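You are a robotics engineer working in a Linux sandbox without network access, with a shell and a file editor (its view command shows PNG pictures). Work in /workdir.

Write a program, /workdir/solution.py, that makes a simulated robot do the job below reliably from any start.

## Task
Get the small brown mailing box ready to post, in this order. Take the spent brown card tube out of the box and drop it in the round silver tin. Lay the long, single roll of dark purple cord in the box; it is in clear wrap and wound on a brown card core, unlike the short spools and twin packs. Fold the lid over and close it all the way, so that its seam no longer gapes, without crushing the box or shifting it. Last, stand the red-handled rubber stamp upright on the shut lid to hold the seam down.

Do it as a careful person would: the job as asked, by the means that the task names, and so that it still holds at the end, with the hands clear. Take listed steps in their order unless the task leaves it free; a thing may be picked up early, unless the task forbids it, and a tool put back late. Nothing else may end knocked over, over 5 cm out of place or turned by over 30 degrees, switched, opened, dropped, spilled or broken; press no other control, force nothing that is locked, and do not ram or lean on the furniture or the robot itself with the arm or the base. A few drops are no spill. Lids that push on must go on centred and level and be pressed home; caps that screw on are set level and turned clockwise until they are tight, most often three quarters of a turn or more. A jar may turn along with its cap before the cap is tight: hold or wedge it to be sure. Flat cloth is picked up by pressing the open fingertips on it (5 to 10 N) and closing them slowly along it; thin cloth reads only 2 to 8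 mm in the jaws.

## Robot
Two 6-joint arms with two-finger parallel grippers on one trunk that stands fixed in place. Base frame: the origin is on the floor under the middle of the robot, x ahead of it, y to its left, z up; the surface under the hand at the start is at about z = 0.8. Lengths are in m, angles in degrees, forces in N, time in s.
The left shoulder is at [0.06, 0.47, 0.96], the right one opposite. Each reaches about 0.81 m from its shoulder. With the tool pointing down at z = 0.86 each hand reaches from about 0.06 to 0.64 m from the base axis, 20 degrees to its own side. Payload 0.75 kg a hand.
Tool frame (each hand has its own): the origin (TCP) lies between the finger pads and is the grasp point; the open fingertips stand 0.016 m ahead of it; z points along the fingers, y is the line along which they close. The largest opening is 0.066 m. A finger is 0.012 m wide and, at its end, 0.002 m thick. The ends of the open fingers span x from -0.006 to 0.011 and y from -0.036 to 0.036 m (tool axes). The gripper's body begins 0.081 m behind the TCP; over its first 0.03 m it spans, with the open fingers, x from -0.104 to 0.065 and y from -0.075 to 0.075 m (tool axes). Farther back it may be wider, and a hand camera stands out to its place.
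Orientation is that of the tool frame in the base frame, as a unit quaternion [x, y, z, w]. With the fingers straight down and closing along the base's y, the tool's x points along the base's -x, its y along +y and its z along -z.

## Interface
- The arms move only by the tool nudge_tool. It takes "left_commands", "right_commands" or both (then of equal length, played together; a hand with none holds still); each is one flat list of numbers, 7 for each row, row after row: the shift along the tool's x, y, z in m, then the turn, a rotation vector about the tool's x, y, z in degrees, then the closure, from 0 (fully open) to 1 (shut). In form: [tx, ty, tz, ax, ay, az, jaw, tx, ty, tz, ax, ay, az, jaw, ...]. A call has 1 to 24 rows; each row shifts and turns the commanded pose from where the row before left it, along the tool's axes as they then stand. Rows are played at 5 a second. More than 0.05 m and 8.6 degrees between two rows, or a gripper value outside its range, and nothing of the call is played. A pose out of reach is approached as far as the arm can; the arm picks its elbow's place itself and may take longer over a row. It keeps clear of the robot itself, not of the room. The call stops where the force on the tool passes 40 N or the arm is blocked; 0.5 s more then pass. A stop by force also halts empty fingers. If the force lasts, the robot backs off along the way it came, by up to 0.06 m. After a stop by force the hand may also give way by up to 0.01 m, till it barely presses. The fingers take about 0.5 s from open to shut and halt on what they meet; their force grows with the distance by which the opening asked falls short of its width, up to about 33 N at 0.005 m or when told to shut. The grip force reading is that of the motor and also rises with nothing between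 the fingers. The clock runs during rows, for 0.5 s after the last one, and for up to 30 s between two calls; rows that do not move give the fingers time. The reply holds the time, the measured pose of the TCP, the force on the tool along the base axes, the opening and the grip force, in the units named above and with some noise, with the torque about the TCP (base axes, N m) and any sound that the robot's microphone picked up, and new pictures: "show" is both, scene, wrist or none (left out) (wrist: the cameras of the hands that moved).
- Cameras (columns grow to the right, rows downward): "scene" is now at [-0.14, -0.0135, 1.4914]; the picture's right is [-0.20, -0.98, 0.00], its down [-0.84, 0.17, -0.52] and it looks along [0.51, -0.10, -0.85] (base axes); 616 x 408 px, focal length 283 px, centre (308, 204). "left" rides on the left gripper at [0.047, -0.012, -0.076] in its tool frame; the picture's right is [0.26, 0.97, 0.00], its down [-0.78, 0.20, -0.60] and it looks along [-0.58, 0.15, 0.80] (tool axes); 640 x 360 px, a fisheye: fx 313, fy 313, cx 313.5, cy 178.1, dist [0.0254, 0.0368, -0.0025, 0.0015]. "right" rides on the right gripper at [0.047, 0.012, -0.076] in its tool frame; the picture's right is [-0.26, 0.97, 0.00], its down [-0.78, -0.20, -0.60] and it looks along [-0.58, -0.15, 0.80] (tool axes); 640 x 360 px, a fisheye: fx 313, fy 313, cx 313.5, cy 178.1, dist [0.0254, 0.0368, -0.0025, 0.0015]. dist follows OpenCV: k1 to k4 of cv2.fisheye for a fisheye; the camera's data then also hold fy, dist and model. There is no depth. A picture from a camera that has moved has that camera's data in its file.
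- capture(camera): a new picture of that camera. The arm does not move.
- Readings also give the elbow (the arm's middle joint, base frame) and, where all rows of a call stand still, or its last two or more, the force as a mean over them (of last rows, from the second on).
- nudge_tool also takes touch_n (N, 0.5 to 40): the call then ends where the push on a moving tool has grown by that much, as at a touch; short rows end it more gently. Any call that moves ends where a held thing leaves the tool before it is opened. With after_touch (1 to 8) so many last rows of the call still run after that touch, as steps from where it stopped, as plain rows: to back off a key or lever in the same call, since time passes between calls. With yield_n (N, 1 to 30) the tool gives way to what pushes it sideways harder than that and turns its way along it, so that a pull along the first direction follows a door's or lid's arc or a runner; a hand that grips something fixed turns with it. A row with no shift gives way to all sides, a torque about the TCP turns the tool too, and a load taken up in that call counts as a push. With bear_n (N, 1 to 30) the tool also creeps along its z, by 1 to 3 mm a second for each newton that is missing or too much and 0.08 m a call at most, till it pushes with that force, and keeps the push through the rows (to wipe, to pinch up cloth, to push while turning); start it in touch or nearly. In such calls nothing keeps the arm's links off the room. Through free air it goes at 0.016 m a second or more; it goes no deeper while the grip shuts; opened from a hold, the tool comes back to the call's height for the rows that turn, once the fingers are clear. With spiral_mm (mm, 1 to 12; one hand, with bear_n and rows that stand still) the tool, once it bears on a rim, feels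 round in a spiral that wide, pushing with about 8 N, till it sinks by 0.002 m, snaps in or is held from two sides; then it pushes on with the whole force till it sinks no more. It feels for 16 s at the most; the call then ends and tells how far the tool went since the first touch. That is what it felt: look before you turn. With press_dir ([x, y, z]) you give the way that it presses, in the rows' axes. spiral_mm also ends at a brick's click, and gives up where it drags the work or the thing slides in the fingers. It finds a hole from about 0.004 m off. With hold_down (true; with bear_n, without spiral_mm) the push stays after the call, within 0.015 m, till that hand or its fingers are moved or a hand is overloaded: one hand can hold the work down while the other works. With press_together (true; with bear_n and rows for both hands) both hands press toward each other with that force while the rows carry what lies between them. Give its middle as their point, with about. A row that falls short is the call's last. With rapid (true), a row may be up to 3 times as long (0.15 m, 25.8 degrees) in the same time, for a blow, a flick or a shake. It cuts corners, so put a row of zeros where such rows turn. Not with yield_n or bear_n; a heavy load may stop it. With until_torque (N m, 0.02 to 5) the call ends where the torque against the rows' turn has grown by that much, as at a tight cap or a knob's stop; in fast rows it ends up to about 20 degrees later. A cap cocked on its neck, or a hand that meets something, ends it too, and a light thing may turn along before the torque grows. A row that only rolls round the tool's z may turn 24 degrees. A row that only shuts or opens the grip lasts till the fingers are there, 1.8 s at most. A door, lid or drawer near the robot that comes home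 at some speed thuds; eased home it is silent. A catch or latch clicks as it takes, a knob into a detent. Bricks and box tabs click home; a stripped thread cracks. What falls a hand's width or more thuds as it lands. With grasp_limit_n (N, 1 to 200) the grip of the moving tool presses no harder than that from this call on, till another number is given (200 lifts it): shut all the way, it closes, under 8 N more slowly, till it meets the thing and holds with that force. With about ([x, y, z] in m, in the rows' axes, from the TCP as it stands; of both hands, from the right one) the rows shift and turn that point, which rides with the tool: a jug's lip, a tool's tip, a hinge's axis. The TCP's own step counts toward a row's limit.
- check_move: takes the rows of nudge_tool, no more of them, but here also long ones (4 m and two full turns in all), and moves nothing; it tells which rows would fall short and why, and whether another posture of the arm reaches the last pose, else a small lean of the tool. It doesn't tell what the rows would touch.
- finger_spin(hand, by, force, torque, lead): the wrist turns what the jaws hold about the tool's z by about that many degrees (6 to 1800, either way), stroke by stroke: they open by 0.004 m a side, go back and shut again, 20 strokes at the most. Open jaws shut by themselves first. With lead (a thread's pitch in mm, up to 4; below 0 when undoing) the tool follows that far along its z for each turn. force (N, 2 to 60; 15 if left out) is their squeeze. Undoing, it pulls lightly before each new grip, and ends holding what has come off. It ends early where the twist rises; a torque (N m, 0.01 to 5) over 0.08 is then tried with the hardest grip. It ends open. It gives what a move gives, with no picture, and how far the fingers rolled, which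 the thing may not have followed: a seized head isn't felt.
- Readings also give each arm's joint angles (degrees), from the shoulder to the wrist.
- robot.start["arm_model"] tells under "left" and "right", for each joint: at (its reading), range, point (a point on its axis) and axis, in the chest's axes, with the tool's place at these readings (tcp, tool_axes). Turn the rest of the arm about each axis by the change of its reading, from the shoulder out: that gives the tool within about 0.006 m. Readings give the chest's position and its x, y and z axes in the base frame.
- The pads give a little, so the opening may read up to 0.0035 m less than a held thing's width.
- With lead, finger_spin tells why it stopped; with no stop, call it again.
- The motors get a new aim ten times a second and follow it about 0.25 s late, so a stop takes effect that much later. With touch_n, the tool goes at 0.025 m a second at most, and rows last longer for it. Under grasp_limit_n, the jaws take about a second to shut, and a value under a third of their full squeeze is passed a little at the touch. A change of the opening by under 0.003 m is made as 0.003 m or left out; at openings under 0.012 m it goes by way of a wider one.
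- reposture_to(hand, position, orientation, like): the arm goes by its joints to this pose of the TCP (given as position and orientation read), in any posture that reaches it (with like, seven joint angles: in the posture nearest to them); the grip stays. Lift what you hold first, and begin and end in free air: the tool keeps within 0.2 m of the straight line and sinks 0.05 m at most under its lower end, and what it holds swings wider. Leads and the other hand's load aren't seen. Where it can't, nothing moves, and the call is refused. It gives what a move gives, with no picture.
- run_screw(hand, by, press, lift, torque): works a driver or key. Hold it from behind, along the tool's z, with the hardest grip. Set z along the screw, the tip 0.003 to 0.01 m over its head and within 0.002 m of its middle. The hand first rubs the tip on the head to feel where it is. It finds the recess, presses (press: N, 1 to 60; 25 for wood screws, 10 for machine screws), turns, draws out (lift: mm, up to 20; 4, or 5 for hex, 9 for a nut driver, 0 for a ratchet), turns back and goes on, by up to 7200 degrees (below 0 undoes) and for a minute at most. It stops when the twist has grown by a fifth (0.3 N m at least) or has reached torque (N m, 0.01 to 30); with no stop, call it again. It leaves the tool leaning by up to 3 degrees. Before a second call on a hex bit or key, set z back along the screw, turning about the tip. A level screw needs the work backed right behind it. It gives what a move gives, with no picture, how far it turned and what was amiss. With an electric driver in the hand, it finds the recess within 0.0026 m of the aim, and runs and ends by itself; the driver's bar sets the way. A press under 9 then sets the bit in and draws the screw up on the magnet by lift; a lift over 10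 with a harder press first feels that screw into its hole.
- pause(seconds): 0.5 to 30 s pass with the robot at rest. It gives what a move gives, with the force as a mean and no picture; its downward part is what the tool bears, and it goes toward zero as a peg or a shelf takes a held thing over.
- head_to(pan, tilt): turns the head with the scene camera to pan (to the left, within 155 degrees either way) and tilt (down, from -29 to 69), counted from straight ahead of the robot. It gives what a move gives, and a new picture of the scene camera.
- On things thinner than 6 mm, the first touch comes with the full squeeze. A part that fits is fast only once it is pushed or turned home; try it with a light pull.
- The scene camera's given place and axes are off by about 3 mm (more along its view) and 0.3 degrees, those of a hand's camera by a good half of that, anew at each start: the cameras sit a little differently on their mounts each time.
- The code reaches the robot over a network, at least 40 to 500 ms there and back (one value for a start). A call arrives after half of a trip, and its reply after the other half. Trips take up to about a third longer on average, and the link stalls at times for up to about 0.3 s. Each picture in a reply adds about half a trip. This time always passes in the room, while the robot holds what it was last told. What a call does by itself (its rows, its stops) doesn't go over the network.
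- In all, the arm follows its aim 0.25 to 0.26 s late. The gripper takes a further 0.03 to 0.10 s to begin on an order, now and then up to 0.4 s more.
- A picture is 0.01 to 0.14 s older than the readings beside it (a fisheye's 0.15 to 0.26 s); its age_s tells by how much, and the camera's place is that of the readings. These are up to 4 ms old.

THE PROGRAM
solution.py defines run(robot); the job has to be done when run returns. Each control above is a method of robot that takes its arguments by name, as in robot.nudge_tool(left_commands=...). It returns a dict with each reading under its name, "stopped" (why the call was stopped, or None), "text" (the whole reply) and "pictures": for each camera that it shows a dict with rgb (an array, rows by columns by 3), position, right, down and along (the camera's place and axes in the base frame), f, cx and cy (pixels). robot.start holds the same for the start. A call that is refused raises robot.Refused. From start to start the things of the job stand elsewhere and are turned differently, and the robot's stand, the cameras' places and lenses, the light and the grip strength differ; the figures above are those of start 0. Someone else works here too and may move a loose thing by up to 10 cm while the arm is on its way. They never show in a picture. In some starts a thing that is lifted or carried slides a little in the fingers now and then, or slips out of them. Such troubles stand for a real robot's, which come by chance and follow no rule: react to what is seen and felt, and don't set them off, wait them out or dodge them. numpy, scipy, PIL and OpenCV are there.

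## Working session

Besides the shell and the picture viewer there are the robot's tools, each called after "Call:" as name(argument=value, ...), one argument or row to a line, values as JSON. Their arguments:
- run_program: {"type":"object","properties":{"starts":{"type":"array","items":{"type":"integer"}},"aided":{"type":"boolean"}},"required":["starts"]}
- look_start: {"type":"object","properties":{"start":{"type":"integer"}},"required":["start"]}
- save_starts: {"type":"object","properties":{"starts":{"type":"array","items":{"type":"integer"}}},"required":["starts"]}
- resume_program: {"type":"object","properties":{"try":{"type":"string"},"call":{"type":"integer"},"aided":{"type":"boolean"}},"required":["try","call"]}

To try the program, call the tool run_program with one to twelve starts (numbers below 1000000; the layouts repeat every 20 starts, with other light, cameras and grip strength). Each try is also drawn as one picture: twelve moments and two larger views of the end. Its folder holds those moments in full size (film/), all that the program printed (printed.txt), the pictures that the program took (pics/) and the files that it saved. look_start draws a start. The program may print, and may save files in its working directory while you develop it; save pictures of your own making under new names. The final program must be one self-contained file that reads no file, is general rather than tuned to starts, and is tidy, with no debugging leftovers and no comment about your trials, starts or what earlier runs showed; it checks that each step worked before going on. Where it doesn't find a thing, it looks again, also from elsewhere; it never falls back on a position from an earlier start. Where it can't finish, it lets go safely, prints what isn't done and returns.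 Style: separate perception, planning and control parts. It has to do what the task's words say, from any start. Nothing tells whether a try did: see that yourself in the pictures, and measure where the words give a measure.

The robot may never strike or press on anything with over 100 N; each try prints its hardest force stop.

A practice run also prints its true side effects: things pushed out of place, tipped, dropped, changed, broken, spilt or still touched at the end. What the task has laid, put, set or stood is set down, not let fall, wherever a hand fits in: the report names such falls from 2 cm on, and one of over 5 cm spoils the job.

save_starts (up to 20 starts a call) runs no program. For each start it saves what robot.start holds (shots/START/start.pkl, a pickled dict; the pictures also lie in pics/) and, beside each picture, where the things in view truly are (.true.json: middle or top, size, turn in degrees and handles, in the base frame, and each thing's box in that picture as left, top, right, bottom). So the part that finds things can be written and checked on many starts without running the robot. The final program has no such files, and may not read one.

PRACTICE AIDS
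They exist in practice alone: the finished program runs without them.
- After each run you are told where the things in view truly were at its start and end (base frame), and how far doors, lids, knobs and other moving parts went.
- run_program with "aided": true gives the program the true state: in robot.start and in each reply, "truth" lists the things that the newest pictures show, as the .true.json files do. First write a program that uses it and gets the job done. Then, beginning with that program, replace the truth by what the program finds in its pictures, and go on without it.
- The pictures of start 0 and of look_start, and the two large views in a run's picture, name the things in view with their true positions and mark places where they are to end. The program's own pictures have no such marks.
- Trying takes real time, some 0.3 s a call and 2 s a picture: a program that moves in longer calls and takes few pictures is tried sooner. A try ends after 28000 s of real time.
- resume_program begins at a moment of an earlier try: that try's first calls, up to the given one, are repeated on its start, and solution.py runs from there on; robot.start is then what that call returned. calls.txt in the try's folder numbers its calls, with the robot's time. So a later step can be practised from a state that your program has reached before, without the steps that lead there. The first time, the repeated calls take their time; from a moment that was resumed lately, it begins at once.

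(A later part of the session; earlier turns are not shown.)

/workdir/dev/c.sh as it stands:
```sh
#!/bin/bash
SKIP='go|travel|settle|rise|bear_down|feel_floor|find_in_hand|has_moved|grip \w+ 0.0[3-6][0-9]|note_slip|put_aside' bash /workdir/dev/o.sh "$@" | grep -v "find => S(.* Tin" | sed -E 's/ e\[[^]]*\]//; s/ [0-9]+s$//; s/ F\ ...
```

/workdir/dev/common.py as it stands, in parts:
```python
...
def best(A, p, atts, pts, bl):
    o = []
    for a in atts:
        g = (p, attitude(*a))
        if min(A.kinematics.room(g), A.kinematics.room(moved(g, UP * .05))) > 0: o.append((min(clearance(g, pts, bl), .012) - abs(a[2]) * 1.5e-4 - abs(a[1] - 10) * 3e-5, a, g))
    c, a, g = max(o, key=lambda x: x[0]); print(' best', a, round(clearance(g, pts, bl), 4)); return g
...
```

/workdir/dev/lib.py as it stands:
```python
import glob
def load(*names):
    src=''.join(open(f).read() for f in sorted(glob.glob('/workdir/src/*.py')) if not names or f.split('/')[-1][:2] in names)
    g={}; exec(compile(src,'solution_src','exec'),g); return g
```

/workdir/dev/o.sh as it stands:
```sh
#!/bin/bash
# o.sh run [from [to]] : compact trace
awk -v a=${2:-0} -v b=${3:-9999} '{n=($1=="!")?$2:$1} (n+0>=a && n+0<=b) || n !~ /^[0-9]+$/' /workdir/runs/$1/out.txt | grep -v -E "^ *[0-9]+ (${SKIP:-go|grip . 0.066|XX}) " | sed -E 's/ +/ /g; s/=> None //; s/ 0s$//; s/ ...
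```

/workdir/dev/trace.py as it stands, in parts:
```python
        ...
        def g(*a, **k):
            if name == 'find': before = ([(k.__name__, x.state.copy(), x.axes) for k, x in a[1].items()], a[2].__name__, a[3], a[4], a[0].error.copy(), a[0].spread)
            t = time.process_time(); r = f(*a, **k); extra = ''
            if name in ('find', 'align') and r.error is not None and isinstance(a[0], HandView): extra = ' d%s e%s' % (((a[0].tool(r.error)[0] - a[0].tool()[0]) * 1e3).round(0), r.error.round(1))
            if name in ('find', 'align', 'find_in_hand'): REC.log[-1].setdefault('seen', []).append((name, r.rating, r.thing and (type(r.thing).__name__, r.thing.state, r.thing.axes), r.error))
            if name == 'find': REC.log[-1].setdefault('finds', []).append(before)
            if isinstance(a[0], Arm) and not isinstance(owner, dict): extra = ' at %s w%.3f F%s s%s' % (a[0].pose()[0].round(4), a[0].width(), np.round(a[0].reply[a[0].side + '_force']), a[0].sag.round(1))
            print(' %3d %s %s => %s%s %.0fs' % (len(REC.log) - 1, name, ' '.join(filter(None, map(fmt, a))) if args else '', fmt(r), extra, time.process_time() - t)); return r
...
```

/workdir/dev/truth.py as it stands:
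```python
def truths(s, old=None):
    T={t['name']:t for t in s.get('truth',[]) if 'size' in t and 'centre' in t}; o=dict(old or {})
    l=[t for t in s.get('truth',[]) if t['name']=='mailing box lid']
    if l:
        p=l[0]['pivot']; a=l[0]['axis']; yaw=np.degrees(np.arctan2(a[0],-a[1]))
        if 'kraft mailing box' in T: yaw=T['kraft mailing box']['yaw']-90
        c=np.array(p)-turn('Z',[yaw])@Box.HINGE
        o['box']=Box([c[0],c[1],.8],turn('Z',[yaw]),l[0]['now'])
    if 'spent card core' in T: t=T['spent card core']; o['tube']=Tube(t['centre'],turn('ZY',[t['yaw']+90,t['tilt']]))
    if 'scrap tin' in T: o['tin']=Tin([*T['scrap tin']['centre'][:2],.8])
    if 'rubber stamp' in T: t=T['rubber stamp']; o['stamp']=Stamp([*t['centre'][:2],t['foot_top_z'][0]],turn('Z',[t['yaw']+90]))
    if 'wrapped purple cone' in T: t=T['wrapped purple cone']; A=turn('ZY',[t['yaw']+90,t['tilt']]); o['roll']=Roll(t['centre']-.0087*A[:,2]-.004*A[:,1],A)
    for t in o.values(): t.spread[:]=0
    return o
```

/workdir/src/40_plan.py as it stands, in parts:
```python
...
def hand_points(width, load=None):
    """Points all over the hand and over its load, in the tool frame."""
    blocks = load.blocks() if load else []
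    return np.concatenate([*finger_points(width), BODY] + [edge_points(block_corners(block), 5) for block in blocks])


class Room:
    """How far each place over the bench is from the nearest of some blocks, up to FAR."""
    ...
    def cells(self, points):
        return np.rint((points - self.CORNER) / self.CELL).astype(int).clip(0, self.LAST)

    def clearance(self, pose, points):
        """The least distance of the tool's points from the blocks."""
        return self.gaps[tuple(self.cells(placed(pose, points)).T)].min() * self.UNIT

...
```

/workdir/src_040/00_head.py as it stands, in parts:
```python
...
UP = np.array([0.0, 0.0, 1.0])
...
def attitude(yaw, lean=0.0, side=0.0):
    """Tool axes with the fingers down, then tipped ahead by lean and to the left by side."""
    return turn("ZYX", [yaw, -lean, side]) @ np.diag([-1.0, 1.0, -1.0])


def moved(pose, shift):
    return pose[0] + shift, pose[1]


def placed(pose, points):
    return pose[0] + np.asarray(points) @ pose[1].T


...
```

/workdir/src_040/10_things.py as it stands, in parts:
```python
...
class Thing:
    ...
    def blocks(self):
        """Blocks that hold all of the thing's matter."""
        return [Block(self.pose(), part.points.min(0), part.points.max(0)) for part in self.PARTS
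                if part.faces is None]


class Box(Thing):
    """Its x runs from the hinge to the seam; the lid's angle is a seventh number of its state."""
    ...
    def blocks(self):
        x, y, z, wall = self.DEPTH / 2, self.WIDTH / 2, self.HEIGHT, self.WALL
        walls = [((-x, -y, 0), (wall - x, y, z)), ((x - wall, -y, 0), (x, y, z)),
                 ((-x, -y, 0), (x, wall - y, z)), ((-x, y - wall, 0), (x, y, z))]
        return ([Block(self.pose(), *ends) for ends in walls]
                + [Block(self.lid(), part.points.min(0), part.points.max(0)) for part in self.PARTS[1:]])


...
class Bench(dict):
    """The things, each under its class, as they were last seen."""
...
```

```bash
cd /workdir/dev; grep -n "def finger_points" -B3 -A14 ../src/*.py | cut -d- -f3- | cut -c1-140; python3 - <<'E'
from v import *
box=Box(np.array([0.388,0,0.8]),np.eye(3),110.5)
names=['back','front','right','left','lid','flap']
for rel in ((np.array([0.39,0.012,0.828]),attitude(-87,18,-8)),(np.array([0.381,0.012,0.83]),attitude(-85,18,-16)),(np.array([0.387,0.012,0.83]),attitude(-85,18,-16))):
    pts=hand_points(0.05); ex=UP+0.3*np.array([1,0,0.])
    for n,b in zip(names,box.blocks()):
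        room=Room([b]); best=(1,)
        for h in np.arange(0,0.08,0.005):
            pose=moved(rel,ex*h); g=room.gaps[tuple(room.cells(placed(pose,pts)).T)]*room.UNIT
            if g.min()<best[0]: best=(round(g.min(),4),h.round(3),pts[g.argmin()].round(3))
        if best[0]<0.02: print(n,best)
    print()
E
for s in 201 204 206; do grep -h "lower left\|settle left\|rise left\| go left" ../runs/044_start$s/out.txt | tail -7 | head -6| cut -c1-150; echo; done
```

```text
ROOT = cuboid((-0.006, 0.028), (0, 0.023), (-0.08, -0.046))


../src/20_see.py:8:def finger_points(width):
    """Points all over each convex piece of the two fingers, in the tool frame."""
    return [(edge_points(corners, 5) + [0, width / 2, 0]) * [1, sign, 1]
            for corners in (BLADE, ROOT) for sign in (1, -1)]


def screened(eye, points, blocks):
    """Whether one of the blocks stands between the eye and each point."""
    hidden = np.zeros(len(points), bool)
    for pose, low, high in blocks:
        start, rays = placed(inverse(pose), eye), (points - eye) @ pose[1] + 1e-12
        near, far = (low - start) / rays, (high - start) / rays
        enter, leave = np.minimum(near, far).max(1), np.maximum(near, far).min(1)
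        hidden |= (0 < enter) & (enter < leave) & (enter < 0.98)
    return hidden
back (np.float64(0.0148), np.float64(0.0), array([ 0.01 , -0.037, -0.012]))
front (np.float64(0.0028), np.float64(0.0), array([ 0.017,  0.042, -0.026]))
left (np.float64(0.0192), np.float64(0.0), array([ 0.028,  0.048, -0.046]))
lid (np.float64(0.0098), np.float64(0.0), array([ 0.028, -0.075, -0.081]))
flap (np.float64(0.0122), np.float64(0.0), array([-0.028, -0.075, -0.107]))

back (np.float64(0.008), np.float64(0.0), array([ 0.015, -0.037, -0.012]))
front (np.float64(0.0066), np.float64(0.0), array([ 0.023,  0.047, -0.04 ]))
left (np.float64(0.0152), np.float64(0.0), array([ 0.028,  0.048, -0.046]))
lid (np.float64(0.0094), np.float64(0.0), array([ 0.015, -0.037, -0.012]))
flap (np.float64(0.0164), np.float64(0.0), array([-0.028, -0.075, -0.096]))

back (np.float64(0.0136), np.float64(0.0), array([ 0.015, -0.037, -0.012]))
front (np.float64(0.0028), np.float64(0.005), array([ 0.017,  0.042, -0.026]))
left (np.float64(0.0152), np.float64(0.0), array([ 0.028,  0.048, -0.046]))
lid (np.float64(0.0152), np.float64(0.0), array([ 0.015, -0.037, -0.012]))

  43 rise left 0.025 => True at [0.433  0.1777 0.8428] w0.043 F[ -1.   1. -10.] s[-0.1 -0.2  0.2  0.2  0.2  0.2] 0s
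  56 settle left ([0.408 0.013 0.886] <-87,18,-8>) 0.005 => True at [0.4076 0.0109 0.887 ] w0.042 F[-14.  17.   0.] s[-0.1 -0.2  0.7 -0.4 -0.1  0.3] 0
  57 go left ([0.404 0.013 0.874] <-87,18,-8>) 0.006 => True at [0.4039 0.0124 0.8736] w0.042 F[ 7. -7.  3.] s[-0.1 -0.3  0.8 -0.2 -0.2  0.3] 0s
  57 settle left ([0.404 0.013 0.874] <-87,18,-8>) => True at [0.4039 0.0124 0.8736] w0.042 F[ 7. -7.  3.] s[-0.1 -0.3  0.8 -0.2 -0.2  0.3] 0s
  58 go left ([0.39  0.013 0.828] <-87,18,-8>) 0.005 => True at [0.3909 0.0117 0.8279] w0.042 F[ 4. -3.  5.] s[-0.1 -0.3  0.8 -0.2 -0.2  0.3] 0s
  58 lower left ([0.39  0.013 0.828] <-87,18,-8>) => True 0s

  53 go left ([0.404 0.012 0.874] <-87,18,-8>) 0.006 => True at [0.4051 0.0096 0.8755] w0.043 F[  9. -10.   4.] s[-0.  -0.8  1.9 -0.7 -0.9  0.6] 0s
  54 go left ([0.404 0.012 0.874] <-87,18,-8>) 0.006 => True at [0.4031 0.0104 0.8715] w0.043 F[ 14. -17.  -4.] s[ 0.  -0.8  1.7 -0.5 -0.5  0.4] 0s
  55 go left ([0.404 0.012 0.874] <-87,18,-8>) 0.006 => True at [0.4038 0.0123 0.8722] w0.043 F[ -2.   2. -10.] s[-0.  -0.9  1.7 -0.4 -0.7  0.3] 0s
  55 settle left ([0.404 0.012 0.874] <-87,18,-8>) => True at [0.4038 0.0123 0.8722] w0.043 F[ -2.   2. -10.] s[-0.  -0.9  1.7 -0.4 -0.7  0.3] 0s
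  56 go left ([0.391 0.011 0.828] <-87,18,-8>) 0.005 => True at [0.3928 0.0112 0.8289] w0.043 F[10. -9.  9.] s[-0.  -0.9  1.7 -0.4 -0.7  0.3] 0s
  56 lower left ([0.391 0.011 0.828] <-87,18,-8>) => True 0s

  53 rise left 0.025 => True at [0.4297 0.177  0.8443] w0.043 F[ -2.   0. -10.] s[-0.1 -0.2  0.6  0.6 -0.2 -0.4] 0s
  64 settle left ([0.404 0.013 0.886] <-87,18,-8>) 0.005 => True at [0.4064 0.0135 0.8861] w0.043 F[-16.  18.  -0.] s[-0.5 -0.1  0.5 -0.2  0.1 -0.2] 0
  65 go left ([0.401 0.013 0.874] <-87,18,-8>) 0.006 => True at [0.3993 0.0117 0.8728] w0.043 F[ 6. -5.  5.] s[-0.3 -0.   0.3 -0.4  0.4 -0. ] 0s
  65 settle left ([0.401 0.013 0.874] <-87,18,-8>) => True at [0.3993 0.0117 0.8728] w0.043 F[ 6. -5.  5.] s[-0.3 -0.   0.3 -0.4  0.4 -0. ] 0s
  66 go left ([0.387 0.013 0.828] <-87,18,-8>) 0.005 => True at [0.3877 0.0092 0.8287] w0.043 F[-2.  2.  4.] s[-0.3 -0.   0.3 -0.4  0.4 -0. ] 0s
  66 lower left ([0.387 0.013 0.828] <-87,18,-8>) => True 0s
```

```bash
cd /workdir; for s in 201 204 206 200; do bash dev/c.sh 044_start$s 28 78 | grep "Box\[" | cut -c1-110 | head -6; echo; done; cd dev;  python3 - <<'E'
from v import *
box=Box(np.array([0.388,0,0.8]),np.eye(3),110.)
bench=Bench({Box:box}); room=Room(bench.blocks(Roll))
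pts=hand_points(0.05); ex=UP+0.3*np.array([1,0,0.])
for lean in (0,-8,-12,-16,-20):
  print(lean,[(x,round(1e3*min(room.clearance(moved((np.array([x,0.012,0.828+abs(lean)*0.00015]),attitude(-87,18,lean)),ex*h),pts) for h in np.arange(0,0.07,0.005)),1)) for x in (0.375,0.378,0.381,0.384,0.387,0.39)])
E
```

```text
 34 find => S(.92 Box[.3901 .0022] yaw .4 lid 111.2)
 34 align => S(.84 Box[.3901 .002] yaw .4 lid 109.4) d[1 5 1]
 55 align => S(.04 Box[.3901 .0022] yaw .1 lid 109.4) d[-2 0 -2]
 56 find => S(.97 Box[.3906 .0022] yaw .6 lid 111.1)
 63 align => S(.94 Box[.3904 .002] yaw .1 lid 113.6) d[-3 -2 2]
 74 find => S(.85 Box[.3962 .0012] yaw -.1 lid .2)

 32 find => S(.84 Box[.3919 .0013] yaw .1 lid 112.0)
 32 align => S(.91 Box[.3923 .0012] yaw .0 lid 110.1) d[1 7 3]
 51 align => S(.05 Box[.3922 .0016] yaw -.1 lid 110.1) d[-2 1 -5]
 52 find => S(.94 Box[.3925 .0013] yaw .1 lid 112.0)
 61 align => S(.97 Box[.3925 .0016] yaw -.3 lid 113.7) d[-4 -2 3]
 72 find => S(.87 Box[.3984 .0002] yaw -.7 lid .2)

 34 find => S(.87 Box[.3887 .003] yaw .7 lid 111.8)
 42 find => S(.84 Box[.3884 .0032] yaw .8 lid 111.4)
 42 align => S(.84 Box[.3887 .0025] yaw .8 lid 110.2) d[-3 7 3]
 63 align => S(.04 Box[.3886 .003] yaw .6 lid 110.2) d[-1 2 -5]
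 64 find => S(.90 Box[.3893 .0031] yaw .6 lid 111.6)
 71 align => S(.90 Box[.3887 .0032] yaw .3 lid 112.9) d[-3 -1 3]

 33 find => S(.83 Box[.3914 .0017] yaw .7 lid 111.3)
 33 align => S(.98 Box[.3911 .0019] yaw .7 lid 110.1) d[1 7 -1]
 52 align => S(.04 Box[.3913 .0019] yaw .7 lid 110.1) d[-1 -1 1]
 53 find => S(.84 Box[.392 .0016] yaw .7 lid 111.3)
 61 align => S(.96 Box[.3913 .0019] yaw .6 lid 110.6) d[-0 -0 1]
 72 find => S(.81 Box[.3939 .0018] yaw -.3 lid -.3)

0 [(0.375, np.float64(0.0)), (0.378, np.float64(0.0)), (0.381, np.float64(0.0)), (0.384, np.float64(0.0)), (0.387, np.float64(0.0)), (0.39, np.float64(0.0))]
-8 [(0.375, np.float64(0.0)), (0.378, np.float64(0.0)), (0.381, np.float64(1.6)), (0.384, np.float64(3.6)), (0.387, np.float64(6.8)), (0.39, np.float64(2.8))]
-12 [(0.375, np.float64(2.2)), (0.378, np.float64(4.8)), (0.381, np.float64(7.2)), (0.384, np.float64(6.8)), (0.387, np.float64(3.6)), (0.39, np.float64(0.8))]
-16 [(0.375, np.float64(2.8)), (0.378, np.float64(6.4)), (0.381, np.float64(6.0)), (0.384, np.float64(4.8)), (0.387, np.float64(2.8)), (0.39, np.float64(0.0))]
-20 [(0.375, np.float64(4.8)), (0.378, np.float64(3.6)), (0.381, np.float64(2.0)), (0.384, np.float64(2.0)), (0.387, np.float64(0.8)), (0.39, np.float64(0.0))]
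```

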